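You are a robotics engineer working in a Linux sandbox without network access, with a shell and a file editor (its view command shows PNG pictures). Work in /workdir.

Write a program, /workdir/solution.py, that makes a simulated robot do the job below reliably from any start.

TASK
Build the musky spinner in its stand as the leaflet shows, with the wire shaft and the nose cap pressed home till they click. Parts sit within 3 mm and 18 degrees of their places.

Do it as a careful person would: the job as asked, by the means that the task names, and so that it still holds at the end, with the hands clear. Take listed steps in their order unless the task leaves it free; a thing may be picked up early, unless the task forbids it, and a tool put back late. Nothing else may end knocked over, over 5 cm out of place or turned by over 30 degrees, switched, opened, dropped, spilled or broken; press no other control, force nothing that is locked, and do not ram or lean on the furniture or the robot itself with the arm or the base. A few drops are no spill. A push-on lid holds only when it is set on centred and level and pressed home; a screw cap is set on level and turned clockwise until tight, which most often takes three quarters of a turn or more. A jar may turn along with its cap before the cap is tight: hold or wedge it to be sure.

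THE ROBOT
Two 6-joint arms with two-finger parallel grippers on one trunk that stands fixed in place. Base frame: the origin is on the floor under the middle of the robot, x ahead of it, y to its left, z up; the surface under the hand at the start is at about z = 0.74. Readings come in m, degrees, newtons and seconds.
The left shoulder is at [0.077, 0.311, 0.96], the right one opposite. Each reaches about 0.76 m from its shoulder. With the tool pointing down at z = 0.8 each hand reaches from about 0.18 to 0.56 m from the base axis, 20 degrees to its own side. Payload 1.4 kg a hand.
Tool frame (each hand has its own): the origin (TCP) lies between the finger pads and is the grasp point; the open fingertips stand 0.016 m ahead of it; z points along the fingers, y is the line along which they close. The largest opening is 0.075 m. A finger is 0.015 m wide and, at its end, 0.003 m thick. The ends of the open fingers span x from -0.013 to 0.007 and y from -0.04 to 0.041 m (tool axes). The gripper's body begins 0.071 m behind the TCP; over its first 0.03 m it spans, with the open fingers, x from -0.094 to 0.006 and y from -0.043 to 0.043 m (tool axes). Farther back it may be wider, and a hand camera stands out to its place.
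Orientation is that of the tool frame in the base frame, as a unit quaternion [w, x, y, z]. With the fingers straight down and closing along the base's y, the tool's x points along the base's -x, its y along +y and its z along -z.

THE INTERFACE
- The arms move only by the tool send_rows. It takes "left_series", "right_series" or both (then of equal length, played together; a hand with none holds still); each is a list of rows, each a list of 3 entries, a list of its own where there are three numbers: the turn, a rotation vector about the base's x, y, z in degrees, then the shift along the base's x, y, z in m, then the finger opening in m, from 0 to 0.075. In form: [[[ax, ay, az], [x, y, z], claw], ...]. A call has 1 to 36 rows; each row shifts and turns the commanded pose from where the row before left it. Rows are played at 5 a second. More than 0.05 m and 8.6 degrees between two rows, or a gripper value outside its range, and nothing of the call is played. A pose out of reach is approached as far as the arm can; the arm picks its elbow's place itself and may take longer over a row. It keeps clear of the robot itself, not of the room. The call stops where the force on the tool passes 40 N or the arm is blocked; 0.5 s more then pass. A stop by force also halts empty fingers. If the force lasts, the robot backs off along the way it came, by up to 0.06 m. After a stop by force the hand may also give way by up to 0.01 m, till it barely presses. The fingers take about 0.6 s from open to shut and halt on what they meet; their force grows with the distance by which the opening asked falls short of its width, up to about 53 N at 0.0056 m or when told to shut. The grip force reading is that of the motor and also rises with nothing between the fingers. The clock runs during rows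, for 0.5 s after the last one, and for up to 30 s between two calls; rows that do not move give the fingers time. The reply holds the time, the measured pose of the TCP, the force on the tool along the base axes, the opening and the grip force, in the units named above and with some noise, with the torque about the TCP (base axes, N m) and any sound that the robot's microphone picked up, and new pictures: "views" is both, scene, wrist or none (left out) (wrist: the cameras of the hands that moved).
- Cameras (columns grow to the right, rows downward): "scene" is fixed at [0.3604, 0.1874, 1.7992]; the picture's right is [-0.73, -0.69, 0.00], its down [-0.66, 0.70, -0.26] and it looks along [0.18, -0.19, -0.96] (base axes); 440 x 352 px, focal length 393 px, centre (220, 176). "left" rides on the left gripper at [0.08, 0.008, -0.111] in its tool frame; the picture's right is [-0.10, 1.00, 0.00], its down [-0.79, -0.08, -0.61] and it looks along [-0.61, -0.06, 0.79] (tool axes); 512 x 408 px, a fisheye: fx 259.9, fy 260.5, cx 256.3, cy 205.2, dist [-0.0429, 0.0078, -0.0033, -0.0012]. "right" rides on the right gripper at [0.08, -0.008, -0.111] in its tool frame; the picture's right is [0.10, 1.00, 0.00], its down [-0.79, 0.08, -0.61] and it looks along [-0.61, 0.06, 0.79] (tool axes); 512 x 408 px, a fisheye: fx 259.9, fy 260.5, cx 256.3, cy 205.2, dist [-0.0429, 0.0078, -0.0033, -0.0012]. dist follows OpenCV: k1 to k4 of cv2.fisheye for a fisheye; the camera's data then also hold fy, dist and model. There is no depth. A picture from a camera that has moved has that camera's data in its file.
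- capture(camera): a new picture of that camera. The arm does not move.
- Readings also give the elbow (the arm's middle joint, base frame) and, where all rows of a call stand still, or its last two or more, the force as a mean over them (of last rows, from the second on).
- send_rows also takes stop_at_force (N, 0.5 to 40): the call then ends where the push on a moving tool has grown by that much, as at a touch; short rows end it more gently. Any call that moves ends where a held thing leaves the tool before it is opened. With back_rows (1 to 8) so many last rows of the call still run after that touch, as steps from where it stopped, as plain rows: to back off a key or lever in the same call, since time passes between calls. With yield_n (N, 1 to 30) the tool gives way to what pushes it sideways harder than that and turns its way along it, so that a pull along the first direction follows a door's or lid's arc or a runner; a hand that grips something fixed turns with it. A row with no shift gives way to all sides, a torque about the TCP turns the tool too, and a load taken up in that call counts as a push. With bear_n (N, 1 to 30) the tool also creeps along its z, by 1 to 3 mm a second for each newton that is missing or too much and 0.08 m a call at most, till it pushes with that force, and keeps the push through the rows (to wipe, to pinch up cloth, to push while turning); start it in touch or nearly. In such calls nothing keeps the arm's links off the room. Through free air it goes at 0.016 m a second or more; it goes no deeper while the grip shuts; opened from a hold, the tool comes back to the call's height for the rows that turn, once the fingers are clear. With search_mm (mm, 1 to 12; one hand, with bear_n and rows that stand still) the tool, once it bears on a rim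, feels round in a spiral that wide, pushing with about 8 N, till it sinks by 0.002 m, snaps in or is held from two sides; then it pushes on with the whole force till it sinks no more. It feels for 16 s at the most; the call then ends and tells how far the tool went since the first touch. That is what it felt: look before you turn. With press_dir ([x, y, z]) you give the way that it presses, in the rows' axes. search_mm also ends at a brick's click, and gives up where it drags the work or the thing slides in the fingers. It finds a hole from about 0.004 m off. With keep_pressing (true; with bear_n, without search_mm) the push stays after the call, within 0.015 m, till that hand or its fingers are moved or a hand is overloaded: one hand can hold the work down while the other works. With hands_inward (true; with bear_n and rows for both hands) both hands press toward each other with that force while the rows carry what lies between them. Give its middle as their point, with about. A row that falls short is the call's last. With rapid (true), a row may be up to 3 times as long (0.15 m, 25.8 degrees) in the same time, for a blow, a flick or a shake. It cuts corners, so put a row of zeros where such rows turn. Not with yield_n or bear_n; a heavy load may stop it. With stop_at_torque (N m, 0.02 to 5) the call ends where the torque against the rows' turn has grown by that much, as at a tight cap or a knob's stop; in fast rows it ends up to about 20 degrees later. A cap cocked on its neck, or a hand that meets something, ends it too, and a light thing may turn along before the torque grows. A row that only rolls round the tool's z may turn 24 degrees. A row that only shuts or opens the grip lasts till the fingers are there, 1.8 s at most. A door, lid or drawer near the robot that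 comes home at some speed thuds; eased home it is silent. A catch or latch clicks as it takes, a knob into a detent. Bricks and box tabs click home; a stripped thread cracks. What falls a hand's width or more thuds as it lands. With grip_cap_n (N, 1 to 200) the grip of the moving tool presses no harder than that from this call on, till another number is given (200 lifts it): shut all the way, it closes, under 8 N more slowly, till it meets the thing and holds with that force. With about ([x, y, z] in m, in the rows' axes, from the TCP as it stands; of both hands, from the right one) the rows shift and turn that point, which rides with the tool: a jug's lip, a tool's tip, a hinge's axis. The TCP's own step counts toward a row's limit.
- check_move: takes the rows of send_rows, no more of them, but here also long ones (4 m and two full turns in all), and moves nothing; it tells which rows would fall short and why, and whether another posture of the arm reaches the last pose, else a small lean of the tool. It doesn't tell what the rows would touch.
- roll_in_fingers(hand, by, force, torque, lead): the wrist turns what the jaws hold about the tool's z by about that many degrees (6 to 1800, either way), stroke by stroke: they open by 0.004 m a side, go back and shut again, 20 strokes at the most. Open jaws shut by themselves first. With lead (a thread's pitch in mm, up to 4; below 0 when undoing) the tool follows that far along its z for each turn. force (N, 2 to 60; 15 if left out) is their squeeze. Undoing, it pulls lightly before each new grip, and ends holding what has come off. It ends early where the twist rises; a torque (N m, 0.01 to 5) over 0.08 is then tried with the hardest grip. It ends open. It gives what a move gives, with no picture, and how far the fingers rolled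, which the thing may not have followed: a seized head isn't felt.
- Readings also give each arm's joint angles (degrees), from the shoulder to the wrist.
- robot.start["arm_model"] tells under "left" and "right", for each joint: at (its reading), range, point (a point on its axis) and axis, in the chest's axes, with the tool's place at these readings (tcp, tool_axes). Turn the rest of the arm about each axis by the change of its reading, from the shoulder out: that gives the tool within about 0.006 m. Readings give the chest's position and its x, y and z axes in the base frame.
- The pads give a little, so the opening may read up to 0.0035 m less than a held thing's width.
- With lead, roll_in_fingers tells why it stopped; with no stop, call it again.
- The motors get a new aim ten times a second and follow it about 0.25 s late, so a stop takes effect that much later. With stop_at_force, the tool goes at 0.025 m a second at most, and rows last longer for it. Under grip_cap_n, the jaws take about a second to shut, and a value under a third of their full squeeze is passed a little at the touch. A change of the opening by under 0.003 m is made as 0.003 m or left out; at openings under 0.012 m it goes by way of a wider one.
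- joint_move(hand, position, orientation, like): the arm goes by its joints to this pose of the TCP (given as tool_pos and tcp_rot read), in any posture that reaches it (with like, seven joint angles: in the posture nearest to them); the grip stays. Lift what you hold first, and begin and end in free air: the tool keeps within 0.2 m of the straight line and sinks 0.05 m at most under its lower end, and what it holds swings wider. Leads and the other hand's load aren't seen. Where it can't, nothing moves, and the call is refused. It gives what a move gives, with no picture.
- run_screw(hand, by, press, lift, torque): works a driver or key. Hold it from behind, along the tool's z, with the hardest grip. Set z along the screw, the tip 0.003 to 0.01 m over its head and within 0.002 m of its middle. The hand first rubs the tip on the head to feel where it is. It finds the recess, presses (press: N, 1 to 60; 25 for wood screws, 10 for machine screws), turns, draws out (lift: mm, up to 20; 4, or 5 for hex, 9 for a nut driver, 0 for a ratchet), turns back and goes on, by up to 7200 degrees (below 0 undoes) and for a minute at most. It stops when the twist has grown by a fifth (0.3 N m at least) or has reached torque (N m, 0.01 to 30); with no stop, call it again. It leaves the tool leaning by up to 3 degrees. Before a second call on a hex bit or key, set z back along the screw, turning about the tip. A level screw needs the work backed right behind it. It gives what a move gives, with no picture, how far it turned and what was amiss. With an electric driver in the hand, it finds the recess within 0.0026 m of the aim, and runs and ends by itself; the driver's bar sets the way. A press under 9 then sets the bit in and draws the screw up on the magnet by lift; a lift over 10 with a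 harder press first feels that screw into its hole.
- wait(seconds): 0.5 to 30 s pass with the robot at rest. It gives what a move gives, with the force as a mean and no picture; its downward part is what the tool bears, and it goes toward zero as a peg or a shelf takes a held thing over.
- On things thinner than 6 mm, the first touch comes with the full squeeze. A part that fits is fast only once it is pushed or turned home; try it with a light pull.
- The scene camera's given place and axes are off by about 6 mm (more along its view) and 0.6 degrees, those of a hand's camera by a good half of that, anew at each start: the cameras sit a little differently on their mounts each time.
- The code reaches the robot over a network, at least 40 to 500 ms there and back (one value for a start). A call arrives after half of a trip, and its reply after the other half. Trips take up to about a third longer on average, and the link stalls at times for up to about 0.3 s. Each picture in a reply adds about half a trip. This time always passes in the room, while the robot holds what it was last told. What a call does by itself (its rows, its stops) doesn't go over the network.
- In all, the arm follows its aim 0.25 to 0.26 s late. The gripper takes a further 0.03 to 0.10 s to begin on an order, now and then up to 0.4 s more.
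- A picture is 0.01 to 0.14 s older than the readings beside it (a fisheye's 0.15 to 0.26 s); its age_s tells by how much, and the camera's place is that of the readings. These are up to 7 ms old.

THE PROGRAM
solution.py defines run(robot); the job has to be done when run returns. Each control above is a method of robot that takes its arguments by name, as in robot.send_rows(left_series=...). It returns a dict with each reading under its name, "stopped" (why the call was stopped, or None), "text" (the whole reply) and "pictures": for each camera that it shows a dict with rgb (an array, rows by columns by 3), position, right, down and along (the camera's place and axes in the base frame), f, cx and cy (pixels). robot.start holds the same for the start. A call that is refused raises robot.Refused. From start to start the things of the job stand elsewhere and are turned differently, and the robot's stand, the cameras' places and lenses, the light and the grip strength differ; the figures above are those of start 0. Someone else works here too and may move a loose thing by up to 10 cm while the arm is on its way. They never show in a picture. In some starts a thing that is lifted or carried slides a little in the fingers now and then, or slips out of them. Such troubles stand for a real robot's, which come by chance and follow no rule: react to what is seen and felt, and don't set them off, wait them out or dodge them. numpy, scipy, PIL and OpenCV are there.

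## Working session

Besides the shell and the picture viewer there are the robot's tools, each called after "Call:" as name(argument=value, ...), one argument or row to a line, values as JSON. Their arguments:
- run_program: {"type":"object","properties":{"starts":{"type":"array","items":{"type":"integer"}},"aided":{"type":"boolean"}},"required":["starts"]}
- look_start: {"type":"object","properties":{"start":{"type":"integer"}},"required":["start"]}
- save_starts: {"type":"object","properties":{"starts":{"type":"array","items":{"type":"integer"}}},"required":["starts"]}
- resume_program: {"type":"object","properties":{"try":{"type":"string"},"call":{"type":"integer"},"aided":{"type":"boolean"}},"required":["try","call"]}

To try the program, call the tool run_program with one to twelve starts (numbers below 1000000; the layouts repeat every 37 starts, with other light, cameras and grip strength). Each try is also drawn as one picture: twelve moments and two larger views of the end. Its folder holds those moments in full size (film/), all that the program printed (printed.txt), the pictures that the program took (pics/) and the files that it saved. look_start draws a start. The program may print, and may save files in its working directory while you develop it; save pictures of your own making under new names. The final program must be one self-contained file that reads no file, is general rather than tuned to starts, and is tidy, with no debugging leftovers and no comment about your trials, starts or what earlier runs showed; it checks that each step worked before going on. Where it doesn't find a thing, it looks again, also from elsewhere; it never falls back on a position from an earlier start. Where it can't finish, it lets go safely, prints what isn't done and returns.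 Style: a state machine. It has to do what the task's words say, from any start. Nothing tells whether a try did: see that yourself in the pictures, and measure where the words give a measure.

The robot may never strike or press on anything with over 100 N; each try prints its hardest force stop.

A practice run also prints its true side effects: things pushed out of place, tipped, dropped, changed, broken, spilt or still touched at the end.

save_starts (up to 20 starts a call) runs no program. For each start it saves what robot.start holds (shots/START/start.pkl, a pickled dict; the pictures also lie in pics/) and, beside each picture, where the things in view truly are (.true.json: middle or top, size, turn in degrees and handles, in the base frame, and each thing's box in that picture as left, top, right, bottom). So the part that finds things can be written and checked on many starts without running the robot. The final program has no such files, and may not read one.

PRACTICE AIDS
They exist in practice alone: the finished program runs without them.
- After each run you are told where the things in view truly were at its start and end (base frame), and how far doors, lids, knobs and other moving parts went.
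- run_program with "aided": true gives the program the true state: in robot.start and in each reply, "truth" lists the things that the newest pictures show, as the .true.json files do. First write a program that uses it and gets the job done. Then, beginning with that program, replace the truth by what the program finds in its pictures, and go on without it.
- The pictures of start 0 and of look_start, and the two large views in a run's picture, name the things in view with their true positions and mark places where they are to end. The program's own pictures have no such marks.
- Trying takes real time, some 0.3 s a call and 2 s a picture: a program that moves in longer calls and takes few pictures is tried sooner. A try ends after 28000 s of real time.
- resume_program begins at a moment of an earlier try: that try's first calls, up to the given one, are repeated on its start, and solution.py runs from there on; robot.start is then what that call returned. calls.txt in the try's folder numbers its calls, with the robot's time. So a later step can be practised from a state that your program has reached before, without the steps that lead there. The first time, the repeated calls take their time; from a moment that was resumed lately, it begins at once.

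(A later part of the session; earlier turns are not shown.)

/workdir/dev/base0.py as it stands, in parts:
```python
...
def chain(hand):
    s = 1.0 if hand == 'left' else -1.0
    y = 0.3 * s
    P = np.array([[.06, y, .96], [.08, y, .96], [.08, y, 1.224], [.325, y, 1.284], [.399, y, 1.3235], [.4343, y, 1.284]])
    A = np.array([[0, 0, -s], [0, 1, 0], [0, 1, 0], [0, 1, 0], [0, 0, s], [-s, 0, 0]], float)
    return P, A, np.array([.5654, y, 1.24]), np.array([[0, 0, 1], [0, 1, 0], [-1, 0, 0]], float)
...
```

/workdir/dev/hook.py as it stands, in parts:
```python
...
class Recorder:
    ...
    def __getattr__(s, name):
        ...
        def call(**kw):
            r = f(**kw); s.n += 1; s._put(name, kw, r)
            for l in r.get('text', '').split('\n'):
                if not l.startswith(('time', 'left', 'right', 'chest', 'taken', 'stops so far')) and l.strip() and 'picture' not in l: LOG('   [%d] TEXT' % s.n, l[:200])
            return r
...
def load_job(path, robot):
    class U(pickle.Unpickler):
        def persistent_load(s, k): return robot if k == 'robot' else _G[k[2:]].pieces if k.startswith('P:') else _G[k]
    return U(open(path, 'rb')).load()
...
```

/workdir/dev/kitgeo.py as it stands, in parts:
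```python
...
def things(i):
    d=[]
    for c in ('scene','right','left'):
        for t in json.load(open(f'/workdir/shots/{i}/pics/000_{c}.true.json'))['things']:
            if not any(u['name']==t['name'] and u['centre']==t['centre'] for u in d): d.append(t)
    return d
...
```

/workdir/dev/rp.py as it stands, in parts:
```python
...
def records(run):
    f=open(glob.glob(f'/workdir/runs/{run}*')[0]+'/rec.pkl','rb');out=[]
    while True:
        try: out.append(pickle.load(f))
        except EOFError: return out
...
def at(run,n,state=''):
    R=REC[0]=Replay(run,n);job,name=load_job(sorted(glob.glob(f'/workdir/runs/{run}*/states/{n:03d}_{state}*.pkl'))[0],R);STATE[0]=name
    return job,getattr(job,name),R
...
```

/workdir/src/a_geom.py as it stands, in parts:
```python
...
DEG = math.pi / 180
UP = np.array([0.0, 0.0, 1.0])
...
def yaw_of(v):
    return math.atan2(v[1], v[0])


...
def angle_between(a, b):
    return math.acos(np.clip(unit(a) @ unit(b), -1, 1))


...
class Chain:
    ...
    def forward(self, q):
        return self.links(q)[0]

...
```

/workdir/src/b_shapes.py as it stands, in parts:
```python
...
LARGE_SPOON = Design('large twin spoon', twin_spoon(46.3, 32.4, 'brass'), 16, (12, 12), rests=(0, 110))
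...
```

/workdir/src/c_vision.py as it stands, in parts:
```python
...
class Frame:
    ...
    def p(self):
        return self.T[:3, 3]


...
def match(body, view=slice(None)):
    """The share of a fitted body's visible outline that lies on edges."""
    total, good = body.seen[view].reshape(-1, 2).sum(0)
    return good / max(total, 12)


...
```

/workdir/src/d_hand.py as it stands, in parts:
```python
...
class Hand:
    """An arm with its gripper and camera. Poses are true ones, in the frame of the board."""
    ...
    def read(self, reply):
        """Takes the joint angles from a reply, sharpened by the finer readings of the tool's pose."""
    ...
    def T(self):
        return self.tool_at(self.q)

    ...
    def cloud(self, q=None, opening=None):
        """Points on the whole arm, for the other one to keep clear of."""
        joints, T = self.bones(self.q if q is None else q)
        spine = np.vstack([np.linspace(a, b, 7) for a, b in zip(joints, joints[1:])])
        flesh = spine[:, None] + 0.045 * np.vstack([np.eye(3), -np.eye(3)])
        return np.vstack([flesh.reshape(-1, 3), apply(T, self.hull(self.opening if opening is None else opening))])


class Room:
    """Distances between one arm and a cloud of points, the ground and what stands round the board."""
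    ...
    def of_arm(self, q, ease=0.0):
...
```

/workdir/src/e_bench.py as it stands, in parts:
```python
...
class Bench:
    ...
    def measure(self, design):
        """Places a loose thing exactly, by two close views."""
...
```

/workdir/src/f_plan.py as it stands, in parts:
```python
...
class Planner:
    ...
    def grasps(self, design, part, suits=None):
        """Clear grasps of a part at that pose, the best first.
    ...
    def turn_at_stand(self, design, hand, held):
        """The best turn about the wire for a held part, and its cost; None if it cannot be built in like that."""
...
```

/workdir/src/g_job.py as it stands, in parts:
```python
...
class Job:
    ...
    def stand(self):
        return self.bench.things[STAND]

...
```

View /tmp/p.png

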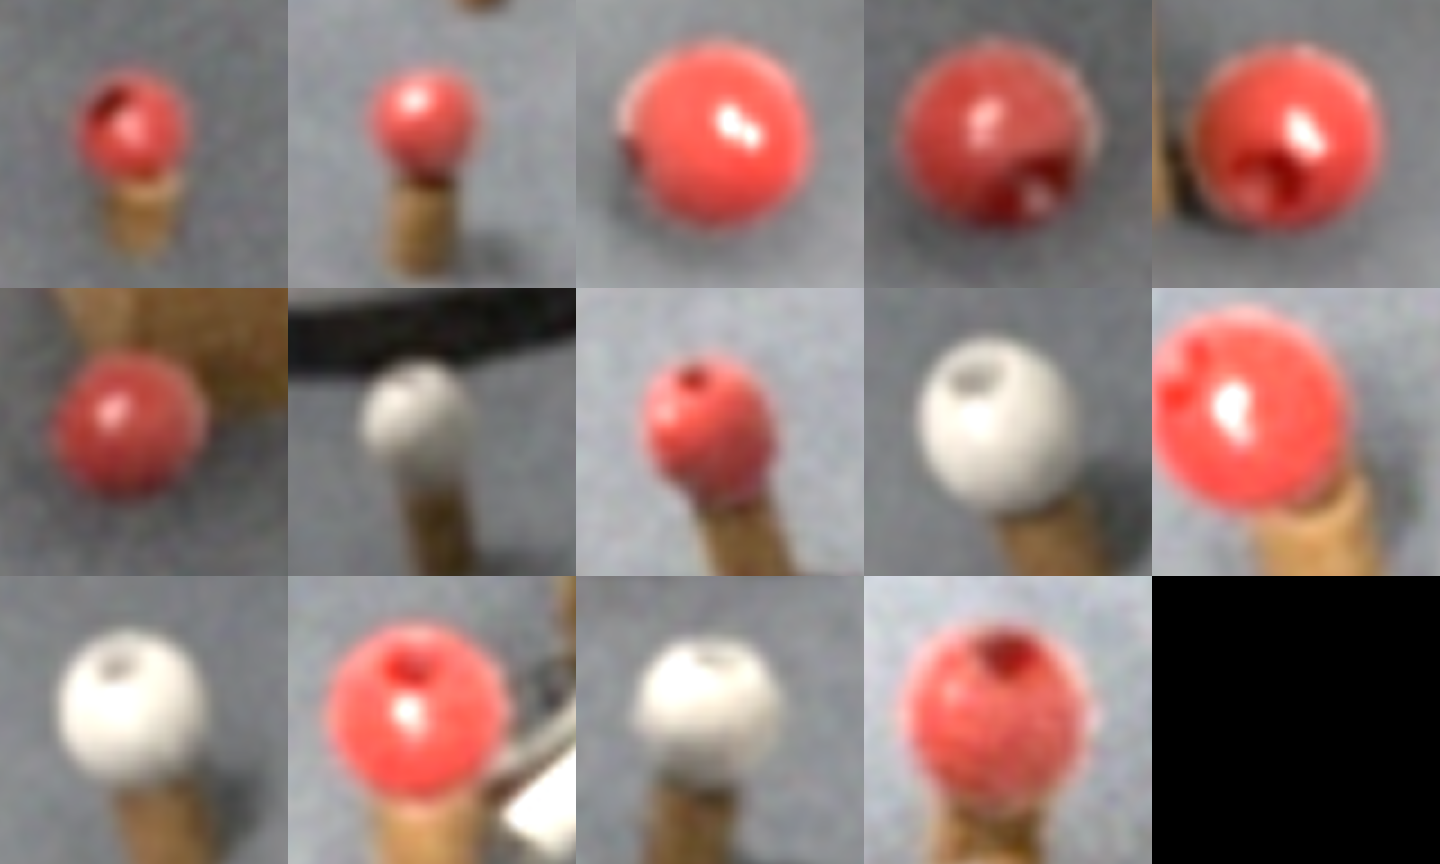

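```bash
cd /workdir/dev && cat > m3.py <<'E'
from rp import *
L=records('025_start1')
for name,kw,r in L[358:369]:
    side=[k for k in kw if k.endswith('_series')]
    s=side[0].split('_')[0] if side else 'right'
    print(r['n'],name,s,len(kw[side[0]]) if side else '',np.delete(r[s+'_joint angles'],2),r[s+'_tool_pos'],r[s+'_wrist_force'],r['stopped'])
for n,s in ((360,'fetch'),(362,'recover'),(364,'recover'),(365,'recover')):
    job,st,R=at('025_start1',n,s);h=job.bench.hands[1];print(n,np.degrees(h.q),'aim',np.degrees(h.aim),'load',np.degrees(h.load),np.degrees(h.errors[:6]), np.degrees(job.grasp.q))
job,st,R=at('025_start1',306,'fetch');b=job.bench;p=job.planner;T=b.things[LARGE_SPOON].T;print(T, job.stand.p)
import collections;C=collections.Counter()
for g in itertools.islice(p.grasps(LARGE_SPOON,T,lambda g:0),60):
    print(g.hand.name,'lean %.0f'%(angle_between(g.held[:3,2],-UP)/DEG),'az %.0f'%(yaw_of(g.approach[:3,2])/DEG),'%.1f'%g.cost,p.turn_at_stand(LARGE_SPOON,g.hand,g.held),end=' | ')
E
python m3.py
```

```text
358 send_rows right 13 [ 12.   31.1 101.6  23.2  89.5  -1. ] [0.485, -0.2092, 0.8268] [-1.9, -0.4, 0.3] None
359 send_rows right 36 [-8.9 48.7 19.4 40.5 85.7  8.6] [0.6918, -0.3793, 1.1633] [-3.4, 1.1, -1.6] None
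360 send_rows right 7 [-11.   34.   50.9  32.3  71.9   1.7] [0.6514, -0.3608, 1.1159] [1.5, 0.5, 1.3] None
361 send_rows left 28 [-11.9  -4.7  99.2  50.   89.9   0.1] [0.4034, 0.3722, 1.0422] [0.2, -1.0, -1.4] None
362 send_rows right 30 [-18.6  29.9  55.   87.8  49.3 -74.3] [0.4708, -0.3574, 1.0438] [-1.5, 1.8, -2.0] None
363 send_rows right 20 [-37.7  18.9 135.1 -87.9  22.4 -31.3] [0.4864, -0.4465, 1.0462] [0.4, 0.5, -0.3] None
364 send_rows right 30 [-36.3  18.6 132.2 -87.   20.9 -33.7] [0.4952, -0.4382, 1.0614] [0.1, 0.1, -0.6] None
365 wait right  [-36.3  18.6 132.2 -87.   20.9 -33.7] [0.4952, -0.4382, 1.0614] [-0.7, -0.4, -0.7] None
366 send_rows right 26 [ 13.3  11.8 106.3  36.7  88.5  -2.1] [0.4297, -0.21, 0.9195] [0.6, 0.1, -0.1] None
367 send_rows left 31 [ 37.8  53.4  51.7  46.9  66.8 -33. ] [0.4775, -0.0794, 0.886] [-2.0, 0.8, -0.4] None
368 send_rows right 12 [11.  35.1 94.7 25.8 88.6 -1.7] [0.5085, -0.2103, 0.8281] [-1.5, -1.2, 0.5] None
360 [-10.98  33.96  50.89  32.3   71.89   1.68] aim [ 21.9   52.61  86.13  38.65  62.9  -97.47] load [ 30.88  17.51  32.18   3.82  -8.22 -89.45] [1.92 0.08 0.11 1.09 2.03 2.75] [ 22.32  56.8   64.64  60.38  96.09 -66.49]
362 [-18.59  29.85  54.94  87.78  49.24 -74.31] aim [  53.3    74.55   96.95   64.06   87.94 -155.98] load [ 67.7   41.77  40.9  -20.84  33.95 -82.41] [1.92 0.08 0.11 1.09 2.03 2.75] [ 22.32  56.8   64.64  60.38  96.09 -66.49]
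364 [-36.35  18.63 132.21 -86.99  20.9  -33.69] aim [122.78  93.16  98.27 107.36 187.84 -43.51] load [137.59  66.41 -16.72 143.4  133.78 -30.61] [1.92 0.08 0.11 1.09 2.03 2.75] [ 22.32  56.8   64.64  60.38  96.09 -66.49]
365 [-36.35  18.63 132.21 -86.99  20.9  -33.69] aim [-36.35  18.63 132.21 -86.99  20.9  -33.69] load [-0. -0. -0. -0. -0. -0.] [1.92 0.08 0.11 1.09 2.03 2.75] [ 22.32  56.8   64.64  60.38  96.09 -66.49]
[[ 0.44 -0.85 -0.29  0.1 ]
 [ 0.9   0.41  0.14 -0.22]
 [-0.   -0.32  0.95  0.03]
 [ 0.    0.    0.    1.  ]] [-0.09 -0.02  0.  ]
right lean 42 az -90 0.8 None | right lean 34 az -90 0.9 None | right lean 42 az -80 1.1 None | right lean 34 az -80 1.1 None | right lean 34 az -100 1.3 None | right lean 42 az -70 1.5 None | right lean 34 az -70 1.6 None | right lean 34 az -110 1.7 None | right lean 42 az -120 1.8 None | right lean 42 az -110 1.9 None | right lean 34 az -120 2.0 None | right lean 25 az -90 2.3 None | right lean 42 az -130 2.3 None | right lean 34 az -130 2.4 None | right lean 25 az -80 2.5 None | right lean 25 az -100 2.7 None | right lean 42 az 40 2.7 None | right lean 25 az -70 2.8 None | right lean 12 az -90 2.9 None | right lean 42 az 50 3.0 None | right lean 25 az -110 3.1 None | right lean 12 az -80 3.1 None | right lean 34 az -140 3.1 None | right lean 50 az 30 3.1 None | right lean 34 az 40 3.2 None | right lean 12 az -100 3.2 None | right lean 34 az 50 3.2 None | right lean 50 az 40 3.2 None | right lean 12 az -70 3.3 None | right lean 25 az -120 3.4 None | right lean 42 az -140 3.4 None | right lean 12 az -110 3.6 None | right lean 0 az 10 3.7 None | right lean 25 az -130 3.8 None | right lean 0 az -1 3.9 None | right lean 12 az -120 3.9 None | right lean 0 az 10 3.9 None | right lean 12 az -60 3.9 None | right lean 0 az 24 4.2 None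 | right lean 12 az -130 4.2 None | right lean 0 az 24 4.3 None | right lean 25 az -140 4.3 None | right lean 0 az 10 4.5 None | right lean 25 az 50 4.5 None | right lean 25 az 40 4.6 None | right lean 12 az -140 4.6 None | right lean 25 az 60 4.6 None | right lean 0 az 10 4.7 None | right lean 12 az 60 4.8 None | right lean 12 az 50 4.9 None | right lean 0 az 10 5.0 None | right lean 0 az 24 5.1 None | right lean 25 az -150 5.1 None | right lean 0 az 10 5.2 None | right lean 0 az 10 5.3 None | right lean 12 az -150 5.3 None | right lean 0 az 10 5.3 None | right lean 0 az 10 5.6 None | 
```

```bash
cd /workdir/dev && cat > m4.py <<'E'
from rp import *
L=records('025_start1')
for k in (359,360): print(L[k][2]['text'][:700].replace('\n',' | '));print()
_pr=Hand.play_rows
def pr(h,aims,**k):
    print(h.name,len(aims))
    if len(aims)>30:
        for a in aims[::2]: print('   ',np.degrees(a).round(),h.chain.forward(a)[:3,3]*1e3)
    return _pr(h,aims,**k)
Hand.play_rows=pr
job,st,R=at('025_start1',357,'choose');b=job.bench
b.measure(LARGE_SPOON)
E
python m4.py
```

```text
time: 1019.2 | left_tool_pos: [0.4786, -0.0798, 0.8878] | left_tcp_rot: [0.229, 0.59, 0.747, -0.203] | left_wrist_force: [-1.3, 0.0, -1.3] | left_torque: [0.0, 0.0, 0.06] | left_opening: 0.0749 | left_finger_force: 0.0 | left_joint angles: [37.9, 53.9, 0.0, 50.3, 47.9, 67.2, -33.0] | left_elbow: [0.2439, 0.157, 1.1159] | right_tool_pos: [0.6918, -0.3793, 1.1633] | right_tcp_rot: [0.583, 0.102, 0.805, 0.029] | right_wrist_force: [-3.4, 1.1, -1.6] | right_torque: [-0.03, -0.08, 0.0] | right_opening: 0.0749 | right_finger_force: 0.1 | right_joint angles: [-8.9, 48.7, 0.0, 19.4, 40.5, 85.7, 8.6] | right_elbow: [0.2759, -0.3341, 1.134] | right hand out of reach, approached as far as the arm can: row 12 (row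 12: the arm is stretch

time: 1021.2 | left_tool_pos: [0.4786, -0.0799, 0.8878] | left_tcp_rot: [0.229, 0.59, 0.747, -0.203] | left_wrist_force: [-2.3, 1.4, 0.1] | left_mean force: [-1.78, 1.56, -0.37] | left_torque: [-0.02, -0.03, 0.03] | left_opening: 0.0749 | left_finger_force: 0.1 | left_joint angles: [37.9, 53.9, 0.0, 50.3, 47.9, 67.2, -33.0] | left_elbow: [0.2439, 0.157, 1.1159] | right_tool_pos: [0.6514, -0.3608, 1.1159] | right_tcp_rot: [0.524, 0.011, 0.846, 0.092] | right_wrist_force: [1.5, 0.5, 1.3] | right_mean force: [3.47, -0.44, 1.69] | right_torque: [0.02, 0.04, -0.02] | right_opening: 0.0749 | right_finger_force: 0.0 | right_joint angles: [-11.0, 34.0, 0.0, 50.9, 32.3, 71.9, 1.7] | right_elbow: [0.224, -0.3319, 1.1789] | right joints al

right 10
right 40
    [ 24.  39. 106.   5.  88.  -3.] [ 476.71 -108.52  767.88]
    [ 21.  37. 102.   5.  88.  -3.] [ 517.89 -120.96  803.54]
    [17. 35. 97.  4. 88. -3.] [ 564.02 -143.54  853.03]
    [12. 32. 91.  4. 88. -3.] [ 608.41 -178.34  916.58]
    [ 7. 29. 86.  3. 88. -3.] [ 641.12 -220.59  985.71]
    [ 3. 27. 81.  3. 88. -3.] [ 658.66 -261.32 1048.97]
    [ 0. 25. 77.  2. 88. -3.] [ 664.96 -295.68 1101.57]
    [-1. 25. 76.  4. 87. -5.] [ 666.1  -301.73 1103.32]
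    [  1.  27.  77.   6.  86. -11.] [ 664.38 -287.03 1072.54]
    [  2.  29.  78.   8.  84. -17.] [ 660.63 -270.89 1040.66]
    [  4.  31.  78.  11.  82. -24.] [ 653.94 -252.81 1005.94]
    [  6.  33.  79.  14.  80. -32.] [ 643.59 -232.85  968.66]
    [  8.  36.  80.  17.  78. -41.] [ 629.12 -211.61  930.07]
    [ 10.  39.  81.  21.  76. -50.] [ 610.66 -190.1   892.01]
    [ 13.  41.  82.  24.  73. -59.] [ 589.03 -169.49  856.35]
    [ 15.  44.  83.  27.  71. -68.] [ 565.56 -150.82  824.6 ]
    [ 17.  46.  84.  30.  69. -76.] [ 541.77 -134.71  797.53]
    [ 18.  48.  85.  33.  67. -83.] [ 518.85 -121.28  775.14]
    [ 20.  50.  85.  35.  65. -89.] [ 497.32 -110.22  756.75]
    [ 21.  52.  86.  38.  64. -95.] [ 476.84 -100.9   741.26]
   [360] measure large twin spoon 0.73(129)/0.00(0) [  25.58 -223.33    9.44] tilt 109 [ 0.62 -0.04 -0.78  0.98 -0.64  0.03]
```

```bash
cd /workdir/dev && cat > m5.py <<'E'
from rp import *
for run in sys.argv[1:]:
  for name,kw,r in records(run):
    for l in r.get('text','').split('\n'):
        if l.strip() and not re.match(r'(left|right)_|time|chest|taken|stops so far',l) and 'picture' not in l: print(r['n'],l[:420])
E
python m5.py 025_start1; cat > m6.py <<'E'
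from rp import *
for f in sorted(glob.glob('/workdir/runs/025_start1/states/*')):
    n=int(f.split('/')[-1][:3])
    if 300<n<362 or n in (91,200,261,405,435):
        job,name=load_job(f,None);h=job.bench.hands[1];print(n,name,np.degrees(h.q).round(),'load',np.degrees(h.load))
E
python m6.py
```

```text
1 left joints allow a turn about the tool's z of: [120.0, -120.0]
3 right joints allow a turn about the tool's z of: [120.0, -120.0]
5 left joints allow a turn about the tool's z of: [50.0, -190.0]
6 left joints allow a turn about the tool's z of: [120.0, -130.0]
7 left joints allow a turn about the tool's z of: [160.0, -80.0]
8 left joints allow a turn about the tool's z of: [130.0, -120.0]
9 left joints allow a turn about the tool's z of: [130.0, -110.0]
10 left joints allow a turn about the tool's z of: [140.0, -100.0]
11 left joints allow a turn about the tool's z of: [90.0, -160.0]
12 right joints allow a turn about the tool's z of: [170.0, -80.0]
13 right joints allow a turn about the tool's z of: [100.0, -140.0]
14 right joints allow a turn about the tool's z of: [60.0, -170.0]
15 right joints allow a turn about the tool's z of: [100.0, -140.0]
16 right joints allow a turn about the tool's z of: [90.0, -150.0]
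17 right joints allow a turn about the tool's z of: [80.0, -160.0]
18 right joints allow a turn about the tool's z of: [140.0, -120.0]
19 left joints allow a turn about the tool's z of: [120.0, -120.0]
20 left joints allow a turn about the tool's z of: [120.0, -120.0]
21 left joints allow a turn about the tool's z of: [50.0, -190.0]
22 left joints allow a turn about the tool's z of: [130.0, -100.0]
23 left joints allow a turn about the tool's z of: [50.0, -190.0]
24 left joints allow a turn about the tool's z of: [120.0, -120.0]
25 right joints allow a turn about the tool's z of: [80.0, -160.0]
26 right joints allow a turn about the tool's z of: [120.0, -120.0]
27 right joints allow a turn about the tool's z of: [40.0, -20.0]
28 right joints allow a turn about the tool's z of: [120.0, -110.0]
29 right hand out of reach, approached as far as the arm can: row 34 (row 34: the arm would meet the other arm; short by 0.01 m and 1.0 degrees)
29 right joints allow a turn about the tool's z of: [70.0, 0.0]
30 right joints allow a turn about the tool's z of: [70.0, 0.0]
31 left joints allow a turn about the tool's z of: [120.0, -120.0]
32 right joints allow a turn about the tool's z of: [120.0, -120.0]
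33 right joints allow a turn about the tool's z of: [120.0, -120.0]
34 right joints allow a turn about the tool's z of: [120.0, -120.0]
35 left joints allow a turn about the tool's z of: [100.0, -130.0]
36 left joints allow a turn about the tool's z of: [120.0, -120.0]
37 right joints allow a turn about the tool's z of: [110.0, -130.0]
38 right joints allow a turn about the tool's z of: [100.0, -130.0]
39 right joints allow a turn about the tool's z of: [110.0, -130.0]
40 right joints allow a turn about the tool's z of: [110.0, -130.0]
41 right joints allow a turn about the tool's z of: [110.0, -130.0]
42 right joints allow a turn about the tool's z of: [110.0, -130.0]
43 right joints allow a turn about the tool's z of: [110.0, -130.0]
44 right joints allow a turn about the tool's z of: [110.0, -130.0]
45 right joints allow a turn about the tool's z of: [100.0, -130.0]
46 right joints allow a turn about the tool's z of: [100.0, -130.0]
47 right joints allow a turn about the tool's z of: [100.0, -130.0]
48 right joints allow a turn about the tool's z of: [90.0, -140.0]
49 right joints allow a turn about the tool's z of: [90.0, -140.0]
50 right joints allow a turn about the tool's z of: [90.0, -140.0]
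51 right joints allow a turn about the tool's z of: [90.0, -140.0]
52 right joints allow a turn about the tool's z of: [100.0, -140.0]
53 right joints allow a turn about the tool's z of: [100.0, -140.0]
54 right joints allow a turn about the tool's z of: [90.0, -140.0]
55 right joints allow a turn about the tool's z of: [120.0, -120.0]
56 right joints allow a turn about the tool's z of: [120.0, -120.0]
57 left joints allow a turn about the tool's z of: [120.0, -120.0]
58 left joints allow a turn about the tool's z of: [150.0, -90.0]
59 left joints allow a turn about the tool's z of: [150.0, -90.0]
60 left joints allow a turn about the tool's z of: [150.0, -90.0]
61 left joints allow a turn about the tool's z of: [150.0, -90.0]
62 left joints allow a turn about the tool's z of: [150.0, -90.0]
63 left joints allow a turn about the tool's z of: [150.0, -90.0]
64 left joints allow a turn about the tool's z of: [150.0, -90.0]
65 left joints allow a turn about the tool's z of: [150.0, -90.0]
66 left joints allow a turn about the tool's z of: [150.0, -90.0]
67 left joints allow a turn about the tool's z of: [150.0, -90.0]
68 right joints allow a turn about the tool's z of: [140.0, -100.0]
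69 left joints allow a turn about the tool's z of: [120.0, -120.0]
72 left joints allow a turn about the tool's z of: [120.0, -120.0]
74 left joints allow a turn about the tool's z of: [120.0, -120.0]
76 left joints allow a turn about the tool's z of: [120.0, -120.0]
78 left joints allow a turn about the tool's z of: [120.0, -120.0]
80 left joints allow a turn about the tool's z of: [120.0, -120.0]
82 left joints allow a turn about the tool's z of: [120.0, -120.0]
83 left joints allow a turn about the tool's z of: [120.0, -120.0]
86 left joints allow a turn about the tool's z of: [120.0, -120.0]
87 left joints allow a turn about the tool's z of: [120.0, -120.0]
87 heard: snap
88 left joints allow a turn about the tool's z of: [120.0, -120.0]
89 left joints allow a turn about the tool's z of: [120.0, -120.0]
92 left joints allow a turn about the tool's z of: [120.0, -120.0]
93 left joints allow a turn about the tool's z of: [230.0, -10.0]
94 left joints allow a turn about the tool's z of: [120.0, -110.0]
95 left joints allow a turn about the tool's z of: [120.0, -120.0]
96 left joints allow a turn about the tool's z of: [120.0, -120.0]
97 left joints allow a turn about the tool's z of: [120.0, -120.0]
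98 left joints allow a turn about the tool's z of: [120.0, -120.0]
99 left joints allow a turn about the tool's z of: [120.0, -120.0]
100 left joints allow a turn about the tool's z of: [120.0, -120.0]
101 left joints allow a turn about the tool's z of: [120.0, -120.0]
102 left joints allow a turn about the tool's z of: [120.0, -120.0]
103 left joints allow a turn about the tool's z of: [120.0, -120.0]
104 left joints allow a turn about the tool's z of: [120.0, -120.0]
105 right joints allow a turn about the tool's z of: [140.0, -100.0]
106 left joints allow a turn about the tool's z of: [120.0, -120.0]
109 left joints allow a turn about the tool's z of: [120.0, -120.0]
111 left joints allow a turn about the tool's z of: [120.0, -120.0]
113 left joints allow a turn about the tool's z of: [120.0, -120.0]
114 left joints allow a turn about the tool's z of: [120.0, -120.0]
117 left joints allow a turn about the tool's z of: [120.0, -120.0]
118 left joints allow a turn about the tool's z of: [120.0, -120.0]
119 left joints allow a turn about the tool's z of: [120.0, -120.0]
120 left joints allow a turn about the tool's z of: [120.0, -120.0]
121 left joints allow a turn about the tool's z of: [120.0, -120.0]
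122 left joints allow a turn about the tool's z of: [120.0, -120.0]
123 left joints allow a turn about the tool's z of: [120.0, -120.0]
124 left joints allow a turn about the tool's z of: [120.0, -120.0]
125 left joints allow a turn about the tool's z of: [120.0, -120.0]
128 left joints allow a turn about the tool's z of: [100.0, -140.0]
129 left joints allow a turn about the tool's z of: [100.0, -140.0]
130 left joints allow a turn about the tool's z of: [100.0, -140.0]
131 left joints allow a turn about the tool's z of: [100.0, -140.0]
132 left joints allow a turn about the tool's z of: [100.0, -140.0]
133 left joints allow a turn about the tool's z of: [100.0, -140.0]
134 left joints allow a turn about the tool's z of: [100.0, -140.0]
135 left joints allow a turn about the tool's z of: [100.0, -140.0]
136 right joints allow a turn about the tool's z of: [140.0, -100.0]
137 left joints allow a turn about the tool's z of: [120.0, -120.0]
140 left joints allow a turn about the tool's z of: [120.0, -120.0]
142 left joints allow a turn about the tool's z of: [120.0, -120.0]
144 left joints allow a turn about the tool's z of: [120.0, -120.0]
146 left joints allow a turn about the tool's z of: [120.0, -120.0]
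148 left joints allow a turn about the tool's z of: [120.0, -120.0]
150 left joints allow a turn about the tool's z of: [120.0, -120.0]
151 left joints allow a turn about the tool's z of: [120.0, -120.0]
154 left joints allow a turn about the tool's z of: [120.0, -120.0]
155 left joints allow a turn about the tool's z of: [120.0, -120.0]
156 left joints allow a turn about the tool's z of: [120.0, -120.0]
157 left joints allow a turn about the tool's z of: [120.0, -120.0]
158 left joints allow a turn about the tool's z of: [120.0, -120.0]
159 left joints allow a turn about the tool's z of: [120.0, -120.0]
160 left joints allow a turn about the tool's z of: [120.0, -120.0]
161 left joints allow a turn about the tool's z of: [120.0, -120.0]
164 right joints allow a turn about the tool's z of: [70.0, -150.0]
165 right joints allow a turn about the tool's z of: [70.0, -60.0]
166 right joints allow a turn about the tool's z of: [70.0, -50.0]
167 right joints allow a turn about the tool's z of: [70.0, -40.0]
168 right joints allow a turn about the tool's z of: [70.0, -50.0]
169 right joints allow a turn about the tool's z of: [70.0, -50.0]
170 right joints allow a turn about the tool's z of: [70.0, -50.0]
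171 right joints allow a turn about the tool's z of: [70.0, -50.0]
172 right joints allow a turn about the tool's z of: [70.0, -50.0]
173 right joints allow a turn about the tool's z of: [70.0, -40.0]
174 right joints allow a turn about the tool's z of: [70.0, -20.0]
175 left joints allow a turn about the tool's z of: [90.0, -150.0]
176 right joints allow a turn about the tool's z of: [110.0, -120.0]
179 right joints allow a turn about the tool's z of: [120.0, -120.0]
181 right joints allow a turn about the tool's z of: [120.0, -120.0]
183 right joints allow a turn about the tool's z of: [120.0, -120.0]
185 right joints allow a turn about the tool's z of: [120.0, -120.0]
187 right joints allow a turn about the tool's z of: [120.0, -120.0]
188 right joints allow a turn about the tool's z of: [120.0, -120.0]
189 right joints allow a turn about the tool's z of: [120.0, -120.0]
190 right joints allow a turn about the tool's z of: [120.0, -120.0]
191 right joints allow a turn about the tool's z of: [120.0, -120.0]
192 right joints allow a turn about the tool's z of: [120.0, -120.0]
193 right joints allow a turn about the tool's z of: [120.0, -120.0]
194 right joints allow a turn about the tool's z of: [120.0, -120.0]
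195 right joints allow a turn about the tool's z of: [120.0, -120.0]
196 right joints allow a turn about the tool's z of: [120.0, -120.0]
197 right joints allow a turn about the tool's z of: [120.0, -120.0]
198 right joints allow a turn about the tool's z of: [120.0, -120.0]
201 left joints allow a turn about the tool's z of: [170.0, -70.0]
202 left joints allow a turn about the tool's z of: [170.0, -70.0]
203 left joints allow a turn about the tool's z of: [170.0, -70.0]
204 left joints allow a turn about the tool's z of: [170.0, -70.0]
205 left joints allow a turn about the tool's z of: [170.0, -70.0]
206 left joints allow a turn about the tool's z of: [170.0, -70.0]
207 left joints allow a turn about the tool's z of: [170.0, -70.0]
208 left joints allow a turn about the tool's z of: [170.0, -70.0]
209 left joints allow a turn about the tool's z of: [170.0, -80.0]
210 left joints allow a turn about the tool's z of: [170.0, -80.0]
211 right joints allow a turn about the tool's z of: [150.0, -90.0]
212 left joints allow a turn about the tool's z of: [120.0, -120.0]
215 left joints allow a turn about the tool's z of: [120.0, -120.0]
217 left joints allow a turn about the tool's z of: [120.0, -120.0]
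219 left joints allow a turn about the tool's z of: [120.0, -120.0]
220 left joints allow a turn about the tool's z of: [120.0, -120.0]
223 left joints allow a turn about the tool's z of: [120.0, -120.0]
224 left joints allow a turn about the tool's z of: [120.0, -120.0]
225 left joints allow a turn about the tool's z of: [120.0, -120.0]
226 left joints allow a turn about the tool's z of: [120.0, -120.0]
227 left joints allow a turn about the tool's z of: [120.0, -120.0]
228 left joints allow a turn about the tool's z of: [120.0, -120.0]
231 right joints allow a turn about the tool's z of: [70.0, -170.0]
232 right joints allow a turn about the tool's z of: [70.0, -180.0]
233 right joints allow a turn about the tool's z of: [70.0, -180.0]
234 right joints allow a turn about the tool's z of: [70.0, -170.0]
235 right joints allow a turn about the tool's z of: [70.0, -170.0]
236 right joints allow a turn about the tool's z of: [70.0, -170.0]
237 right joints allow a turn about the tool's z of: [70.0, -170.0]
238 right joints allow a turn about the tool's z of: [70.0, -170.0]
239 right joints allow a turn about the tool's z of: [70.0, -170.0]
240 right joints allow a turn about the tool's z of: [70.0, -170.0]
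241 right joints allow a turn about the tool's z of: [70.0, -170.0]
242 left joints allow a turn about the tool's z of: [90.0, -150.0]
243 right joints allow a turn about the tool's z of: [110.0, -120.0]
246 right joints allow a turn about the tool's z of: [120.0, -120.0]
248 right joints allow a turn about the tool's z of: [120.0, -120.0]
250 right joints allow a turn about the tool's z of: [120.0, -120.0]
251 right joints allow a turn about the tool's z of: [120.0, -120.0]
252 right joints allow a turn about the tool's z of: [120.0, -120.0]
253 right joints allow a turn about the tool's z of: [120.0, -120.0]
254 right joints allow a turn about the tool's z of: [120.0, -120.0]
255 right joints allow a turn about the tool's z of: [120.0, -120.0]
256 right joints allow a turn about the tool's z of: [120.0, -120.0]
257 right joints allow a turn about the tool's z of: [120.0, -120.0]
258 right joints allow a turn about the tool's z of: [120.0, -120.0]
259 right joints allow a turn about the tool's z of: [120.0, -120.0]
262 right joints allow a turn about the tool's z of: [120.0, -120.0]
263 right joints allow a turn about the tool's z of: [0.0, -30.0]
264 right joints allow a turn about the tool's z of: [120.0, -120.0]
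265 right hand out of reach, approached as far as the arm can: row 15 (row 15: joint 4 at its end (1 is at the shoulder); short by 0.007 m and 4.0 degrees)
265 right joints allow a turn about the tool's z of: [0.0, -30.0]
266 right joints allow a turn about the tool's z of: [140.0, -100.0]
267 right joints allow a turn about the tool's z of: [30.0, -20.0]
268 left joints allow a turn about the tool's z of: [120.0, -120.0]
269 left joints allow a turn about the tool's z of: [120.0, -120.0]
270 left joints allow a turn about the tool's z of: [190.0, -40.0]
271 left joints allow a turn about the tool's z of: [120.0, -120.0]
272 left joints allow a turn about the tool's z of: [60.0, -170.0]
< truncated lines 222-320 >
...nd 5.0 degrees)
364 right joints allow a turn about the tool's z of: [140.0, -20.0]
366 right joints allow a turn about the tool's z of: [120.0, -120.0]
367 left joints allow a turn about the tool's z of: [80.0, -150.0]
368 right joints allow a turn about the tool's z of: [120.0, -120.0]
369 left joints allow a turn about the tool's z of: [120.0, -120.0]
370 right joints allow a turn about the tool's z of: [10.0, -220.0]
371 right joints allow a turn about the tool's z of: [190.0, -50.0]
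372 right joints allow a turn about the tool's z of: [190.0, -50.0]
373 right joints allow a turn about the tool's z of: [190.0, -50.0]
374 right joints allow a turn about the tool's z of: [190.0, -50.0]
375 right joints allow a turn about the tool's z of: [190.0, -50.0]
376 right joints allow a turn about the tool's z of: [190.0, -50.0]
377 right joints allow a turn about the tool's z of: [190.0, -50.0]
378 right joints allow a turn about the tool's z of: [190.0, -50.0]
379 right joints allow a turn about the tool's z of: [190.0, -50.0]
380 right joints allow a turn about the tool's z of: [190.0, -50.0]
381 right joints allow a turn about the tool's z of: [190.0, -50.0]
382 left joints allow a turn about the tool's z of: [30.0, -210.0]
383 right joints allow a turn about the tool's z of: [120.0, -110.0]
384 right joints allow a turn about the tool's z of: [120.0, -110.0]
387 right joints allow a turn about the tool's z of: [120.0, -110.0]
389 right joints allow a turn about the tool's z of: [120.0, -110.0]
391 right joints allow a turn about the tool's z of: [120.0, -100.0]
393 right joints allow a turn about the tool's z of: [120.0, -100.0]
395 right joints allow a turn about the tool's z of: [120.0, -100.0]
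396 right joints allow a turn about the tool's z of: [120.0, -100.0]
399 right joints allow a turn about the tool's z of: [110.0, -100.0]
400 right joints allow a turn about the tool's z of: [80.0, -100.0]
401 right joints allow a turn about the tool's z of: [60.0, -100.0]
402 right joints allow a turn about the tool's z of: [60.0, -100.0]
403 right joints allow a turn about the tool's z of: [60.0, -90.0]
406 right joints allow a turn about the tool's z of: [100.0, -130.0]
407 right joints allow a turn about the tool's z of: [100.0, -130.0]
408 right joints allow a turn about the tool's z of: [100.0, -130.0]
409 right joints allow a turn about the tool's z of: [100.0, -130.0]
410 right joints allow a turn about the tool's z of: [100.0, -130.0]
411 right joints allow a turn about the tool's z of: [100.0, -130.0]
412 right joints allow a turn about the tool's z of: [100.0, -130.0]
413 right joints allow a turn about the tool's z of: [100.0, -130.0]
414 left joints allow a turn about the tool's z of: [80.0, -160.0]
415 right joints allow a turn about the tool's z of: [120.0, -120.0]
418 right joints allow a turn about the tool's z of: [120.0, -120.0]
420 right joints allow a turn about the tool's z of: [120.0, -120.0]
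422 right joints allow a turn about the tool's z of: [120.0, -120.0]
424 right joints allow a turn about the tool's z of: [120.0, -120.0]
425 right joints allow a turn about the tool's z of: [120.0, -120.0]
426 right joints allow a turn about the tool's z of: [120.0, -120.0]
427 right joints allow a turn about the tool's z of: [120.0, -120.0]
428 right joints allow a turn about the tool's z of: [120.0, -120.0]
429 right joints allow a turn about the tool's z of: [120.0, -120.0]
430 right joints allow a turn about the tool's z of: [120.0, -120.0]
431 right joints allow a turn about the tool's z of: [120.0, -120.0]
432 right joints allow a turn about the tool's z of: [120.0, -120.0]
435 right joints allow a turn about the tool's z of: [100.0, -140.0]
436 right joints allow a turn about the tool's z of: [120.0, -120.0]
437 right joints allow a turn about the tool's z of: [230.0, -10.0]
438 right joints allow a turn about the tool's z of: [80.0, -160.0]
439 right joints allow a turn about the tool's z of: [80.0, -160.0]
440 right joints allow a turn about the tool's z of: [80.0, -160.0]
441 right joints allow a turn about the tool's z of: [80.0, -160.0]
442 right joints allow a turn about the tool's z of: [80.0, -160.0]
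443 right joints allow a turn about the tool's z of: [80.0, -160.0]
444 right joints allow a turn about the tool's z of: [80.0, -160.0]
445 right joints allow a turn about the tool's z of: [80.0, -160.0]
446 right joints allow a turn about the tool's z of: [80.0, -160.0]
447 right joints allow a turn about the tool's z of: [80.0, -160.0]
448 left joints allow a turn about the tool's z of: [90.0, -150.0]
449 right joints allow a turn about the tool's z of: [120.0, -120.0]
452 right joints allow a turn about the tool's z of: [120.0, -120.0]
454 right joints allow a turn about the tool's z of: [120.0, -120.0]
456 right joints allow a turn about the tool's z of: [120.0, -120.0]
458 right joints allow a turn about the tool's z of: [120.0, -120.0]
459 right joints allow a turn about the tool's z of: [120.0, -120.0]
460 right joints allow a turn about the tool's z of: [120.0, -120.0]
461 right joints allow a turn about the tool's z of: [120.0, -120.0]
464 right joints allow a turn about the tool's z of: [120.0, -120.0]
466 right joints allow a turn about the tool's z of: [120.0, -120.0]
468 right joints allow a turn about the tool's z of: [120.0, -120.0]
469 right joints allow a turn about the tool's z of: [120.0, -120.0]
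470 right joints allow a turn about the tool's z of: [120.0, -120.0]
471 right joints allow a turn about the tool's z of: [120.0, -120.0]
472 right joints allow a turn about the tool's z of: [120.0, -120.0]
473 right joints allow a turn about the tool's z of: [120.0, -120.0]
474 right joints allow a turn about the tool's z of: [120.0, -120.0]
475 right joints allow a turn about the tool's z of: [120.0, -120.0]
476 right joints allow a turn about the tool's z of: [120.0, -120.0]
476 heard: thud
477 right joints allow a turn about the tool's z of: [120.0, -120.0]
480 right joints allow a turn about the tool's z of: [120.0, -120.0]
481 right joints allow a turn about the tool's z of: [120.0, -120.0]
482 left joints allow a turn about the tool's z of: [130.0, -100.0]
483 right joints allow a turn about the tool's z of: [120.0, -120.0]
484 left joints allow a turn about the tool's z of: [120.0, -120.0]
485 left joints allow a turn about the tool's z of: [120.0, -120.0]
486 left joints allow a turn about the tool's z of: [120.0, -120.0]
487 right joints allow a turn about the tool's z of: [130.0, -100.0]
488 right joints allow a turn about the tool's z of: [130.0, -100.0]
489 right joints allow a turn about the tool's z of: [130.0, -100.0]
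490 right joints allow a turn about the tool's z of: [130.0, -100.0]
491 right joints allow a turn about the tool's z of: [130.0, -100.0]
492 right joints allow a turn about the tool's z of: [130.0, -100.0]
493 right joints allow a turn about the tool's z of: [130.0, -100.0]
494 right joints allow a turn about the tool's z of: [130.0, -100.0]
495 right joints allow a turn about the tool's z of: [130.0, -100.0]
496 right joints allow a turn about the tool's z of: [130.0, -100.0]
497 right joints allow a turn about the tool's z of: [130.0, -100.0]
498 left joints allow a turn about the tool's z of: [90.0, -150.0]
499 right joints allow a turn about the tool's z of: [130.0, -110.0]
502 right joints allow a turn about the tool's z of: [130.0, -110.0]
504 right joints allow a turn about the tool's z of: [130.0, -110.0]
506 right joints allow a turn about the tool's z of: [130.0, -110.0]
507 right joints allow a turn about the tool's z of: [130.0, -110.0]
508 right joints allow a turn about the tool's z of: [130.0, -110.0]
511 right joints allow a turn about the tool's z of: [130.0, -110.0]
513 right joints allow a turn about the tool's z of: [130.0, -110.0]
515 right joints allow a turn about the tool's z of: [130.0, -110.0]
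516 right joints allow a turn about the tool's z of: [130.0, -110.0]
517 right joints allow a turn about the tool's z of: [130.0, -110.0]
520 right joints allow a turn about the tool's z of: [130.0, -110.0]
522 right joints allow a turn about the tool's z of: [130.0, -110.0]
524 right joints allow a turn about the tool's z of: [130.0, -110.0]
525 right joints allow a turn about the tool's z of: [130.0, -110.0]
526 right joints allow a turn about the tool's z of: [130.0, -110.0]
529 right joints allow a turn about the tool's z of: [130.0, -110.0]
531 right joints allow a turn about the tool's z of: [130.0, -110.0]
533 right joints allow a turn about the tool's z of: [130.0, -110.0]
535 right joints allow a turn about the tool's z of: [130.0, -110.0]
537 right joints allow a turn about the tool's z of: [130.0, -110.0]
539 right joints allow a turn about the tool's z of: [130.0, -110.0]
540 right joints allow a turn about the tool's z of: [130.0, -110.0]
541 right joints allow a turn about the tool's z of: [130.0, -110.0]
542 right joints allow a turn about the tool's z of: [130.0, -110.0]
545 right joints allow a turn about the tool's z of: [130.0, -110.0]
547 right joints allow a turn about the tool's z of: [130.0, -110.0]
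549 right joints allow a turn about the tool's z of: [130.0, -110.0]
550 right joints allow a turn about the tool's z of: [130.0, -110.0]
551 right joints allow a turn about the tool's z of: [130.0, -110.0]
554 right joints allow a turn about the tool's z of: [130.0, -110.0]
556 right joints allow a turn about the tool's z of: [130.0, -110.0]
558 right joints allow a turn about the tool's z of: [130.0, -110.0]
560 right joints allow a turn about the tool's z of: [130.0, -110.0]
561 right joints allow a turn about the tool's z of: [130.0, -110.0]
562 right joints allow a turn about the tool's z of: [130.0, -110.0]
565 right joints allow a turn about the tool's z of: [130.0, -110.0]
567 right joints allow a turn about the tool's z of: [130.0, -110.0]
569 right joints allow a turn about the tool's z of: [130.0, -110.0]
571 right joints allow a turn about the tool's z of: [130.0, -110.0]
572 right joints allow a turn about the tool's z of: [130.0, -110.0]
573 right joints allow a turn about the tool's z of: [130.0, -110.0]
574 right joints allow a turn about the tool's z of: [130.0, -110.0]
575 right joints allow a turn about the tool's z of: [130.0, -110.0]
576 right joints allow a turn about the tool's z of: [130.0, -110.0]
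577 right joints allow a turn about the tool's z of: [130.0, -110.0]
578 right joints allow a turn about the tool's z of: [130.0, -110.0]
578 heard: thud
579 right joints allow a turn about the tool's z of: [130.0, -110.0]
582 right joints allow a turn about the tool's z of: [120.0, -120.0]
583 right joints allow a turn about the tool's z of: [120.0, -120.0]
584 left joints allow a turn about the tool's z of: [130.0, -100.0]
585 right joints allow a turn about the tool's z of: [120.0, -120.0]
586 left joints allow a turn about the tool's z of: [120.0, -120.0]
587 left joints allow a turn about the tool's z of: [120.0, -120.0]
588 left joints allow a turn about the tool's z of: [120.0, -120.0]
589 right joints allow a turn about the tool's z of: [150.0, -80.0]
590 right joints allow a turn about the tool's z of: [120.0, -120.0]
591 left joints allow a turn about the tool's z of: [120.0, -120.0]
592 left joints allow a turn about the tool's z of: [120.0, -120.0]
593 right joints allow a turn about the tool's z of: [150.0, -80.0]
594 right joints allow a turn about the tool's z of: [120.0, -120.0]
595 left joints allow a turn about the tool's z of: [120.0, -120.0]
596 left joints allow a turn about the tool's z of: [120.0, -120.0]
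597 right joints allow a turn about the tool's z of: [150.0, -80.0]
598 right joints allow a turn about the tool's z of: [120.0, -120.0]
599 left joints allow a turn about the tool's z of: [120.0, -120.0]
600 left joints allow a turn about the tool's z of: [120.0, -120.0]
601 right joints allow a turn about the tool's z of: [150.0, -80.0]
602 right joints allow a turn about the tool's z of: [120.0, -120.0]
603 left joints allow a turn about the tool's z of: [120.0, -120.0]
604 left joints allow a turn about the tool's z of: [120.0, -120.0]
605 right joints allow a turn about the tool's z of: [150.0, -80.0]
606 right joints allow a turn about the tool's z of: [120.0, -120.0]
91 choose [ 26.   3. 134.   7.  78. -15.] load [ 7.08  0.19  4.43 -5.29  5.22  4.2 ]
200 choose [ 44.  -1. 132.  -2.  92.   1.] load [ 6.21  3.08  0.68 -2.24  5.87  2.88]
200 fetch [ 44.  -1. 132.  -2.  92.   1.] load [ 6.21  3.08  0.68 -2.24  5.87  2.88]
261 choose [ 44.  -3. 124.   8.  92.   1.] load [ 6.11  2.37  1.4  -2.43  5.88  2.82]
302 find [ 19.  67.  33.  77. 120.  82.] load [ 12.49   1.58  14.86 -19.69   1.13  -9.05]
302 recover [ 19.  67.  33.  77. 120.  82.] load [ 12.49   1.58  14.86 -19.69   1.13  -9.05]
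304 arrange [ -9.  46.  62.  59.  49. -76.] load [ 11.75  -0.72  19.78 -17.76  -1.73 -10.12]
304 choose [ -9.  46.  62.  59.  49. -76.] load [ 11.75  -0.72  19.78 -17.76  -1.73 -10.12]
306 fetch [  9.  64.  42.  67.  61. -91.] load [ 11.3    9.69  -1.96  -3.91  -0.77 -10.28]
319 set_down [ 22.  38. 106. -15. 128.  26.] load [ 13.38  13.59  -2.21 -12.29   2.97 -11.74]
326 arrange [ 19.  24. 117.   5. 117.  36.] load [ 15.74  13.01   2.68 -16.55   2.62  -6.85]
326 choose [ 19.  24. 117.   5. 117.  36.] load [ 15.74  13.01   2.68 -16.55   2.62  -6.85]
328 find [ -1.  43.  79.  51.  45. -84.] load [ 12.72   5.98   8.58 -14.86  -1.95  -8.73]
328 recover [ -1.  43.  79.  51.  45. -84.] load [ 12.72   5.98   8.58 -14.86  -1.95  -8.73]
330 arrange [  8.  14. 100.  42.  90.  -7.] load [ 15.09   3.82  13.65 -18.81  -2.85  -4.4 ]
330 choose [  8.  14. 100.  42.  90.  -7.] load [ 15.09   3.82  13.65 -18.81  -2.85  -4.4 ]
333 fetch [ 11.  36.  97.  41.  62. -93.] load [14.44 12.47 -1.84 -8.25 -0.57 -6.78]
346 set_down [17. 44. 82. 41. 96. 13.] load [ 12.48   8.3    4.03 -15.76  -5.41  -6.03]
353 arrange [ 12.  63.  46.  74. 106.  68.] load [ 12.46   1.83  15.27 -21.48  -1.55  -4.15]
353 choose [ 12.  63.  46.  74. 106.  68.] load [ 12.46   1.83  15.27 -21.48  -1.55  -4.15]
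355 find [ 11.  49.  72.  59. 107.  89.] load [ 13.99   5.89   8.97 -18.15   1.78  -2.49]
355 recover [ 11.  49.  72.  59. 107.  89.] load [ 13.99   5.89   8.97 -18.15   1.78  -2.49]
357 arrange [ 12.  13. 102.  39.  92.  -3.] load [ 14.78   5.54  11.9  -19.41  -0.95  -1.7 ]
357 choose [ 12.  13. 102.  39.  92.  -3.] load [ 14.78   5.54  11.9  -19.41  -0.95  -1.7 ]
360 fetch [-11.  34.  51.  32.  72.   2.] load [ 30.88  17.51  32.18   3.82  -8.22 -89.45]
405 choose [ 70.  22. 141. -82. 157. -12.] load [ 0.37 -0.67  0.29  1.16  0.65  1.09]
405 fetch [ 70.  22. 141. -82. 157. -12.] load [ 0.37 -0.67  0.29  1.16  0.65  1.09]
435 find [ 26.  19. 146. -33. 109.  15.] load [-0.26  0.08 -0.29  0.79  0.    0.7 ]
435 recover [ 26.  19. 146. -33. 109.  15.] load [-0.26  0.08 -0.29  0.79  0.    0.7 ]
```

```bash
cd /workdir/dev && sed -i "s/|stops so far',l)/|stops so far|(left|right) joints allow',l)/" m5.py && python m5.py 025_start1 | cut -c1-330 | sed 's/hand out of reach, approached as far as the arm can//' | head -14
sed -i "s/if not l.startswith(('time', 'left', 'right', 'chest', 'taken', 'stops so far')) and/if not l.startswith(('time', 'left_', 'right_', 'chest', 'taken', 'stops so far')) and 'joints allow' not in l and/; s/l\[:200\])/l.replace('hand out of reach, approached as far as the arm can', 'SHORT')[:170])/" hook.py
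cat > m7.py <<'E'
from rp import *
job,st,R=at('025_start1',32,'find');b=job.bench;L=records('025_start1');l,r=b.hands
def gap():
    return Room(r,l.cloud(),.075).of_arm(r.q)*1e3, cKDTree(l.cloud()).query(r.cloud())[0].min()*1e3
for k in (27,28,29,30,31,72,110,140,178,215,246,386,418):
    l.read(L[k][2]);r.read(L[k][2]);print(k,np.degrees(l.q).round(),np.degrees(r.q).round(),'%.0f %.0f'%gap(), np.linalg.norm(l.T[:3,3]-r.T[:3,3]).round(3))
print([ (j['range']) for j in R.start['arm_model']['right']['joints']] if 'joints' in R.start['arm_model']['right'] else R.start['arm_model']['right'])
E
python m7.py | cut -c1-400
```

```text
29 right : row 34 (row 34: the arm would meet the other arm; short by 0.01 m and 1.0 degrees)
87 heard: snap
265 right : row 15 (row 15: joint 4 at its end (1 is at the shoulder); short by 0.007 m and 4.0 degrees)
277 right : row 10 (row 10: the arm can't take that pose from this posture; short by 0.008 m and 2.0 degrees)
282 right : row 12 (row 12: the arm can't take that pose from this posture; short by 0.007 m and 6.0 degrees)
293 right : row 15 (row 15: the arm would meet the robot's body; short by 0.006 m and 3.0 degrees)
347 right : row 18 (row 18: joint 4 at its end (1 is at the shoulder); short by 0.004 m and 3.0 degrees)
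359 right : row 12 (row 12: the arm is stretched; short by 0.005 m and 0.0 degrees)
362 right : row 16 (row 16: joint 4 at its end (1 is at the shoulder); short by 0.012 m and 5.0 degrees)
363 right : row 17 (row 17: joint 4 at its end (1 is at the shoulder); short by 0.011 m and 1.0 degrees)
364 right : row 6 (row 6: joint 4 at its end (1 is at the shoulder); short by 0.011 m and 5.0 degrees)
476 heard: thud
578 heard: thud
27 [ 35.  21. 105.  34.  90.  -0.] [ -4.  55.  53.  71.  50. -93.] 42 252 0.382
28 [ 35.  21. 105.  34.  90.  -0.] [29. 66. 28. 62. 88. -3.] 50 77 0.209
29 [ 35.  21. 105.  34.  90.  -0.] [ 36.  54.  53.  45. 117.  44.] 17 19 0.196
30 [ 35.  21. 105.  34.  90.  -0.] [ 36.  54.  53.  45. 117.  44.] 17 18 0.195
31 [-12.  -5. 101.  49.  90.   1.] [ 36.  54.  52.  46. 117.  44.] 50 264 0.443
72 [ 40.  17. 134. -24.  89.  -1.] [ 26.   3. 135.   7.  78. -15.] 39 46 0.146Traceback (most recent call last):
  File "/workdir/dev/m7.py", line 6, in <module>
    l.read(L[k][2]);r.read(L[k][2]);print(k,np.degrees(l.q).round(),np.degrees(r.q).round(),'%.0f %.0f'%gap(), np.linalg.norm(l.T[:3,3]-r.T[:3,3]).round(3))
    ~~~~~~^^^^^^^^^
  File "sol", line 676, in read
KeyError: 'left_tcp_rot'
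```

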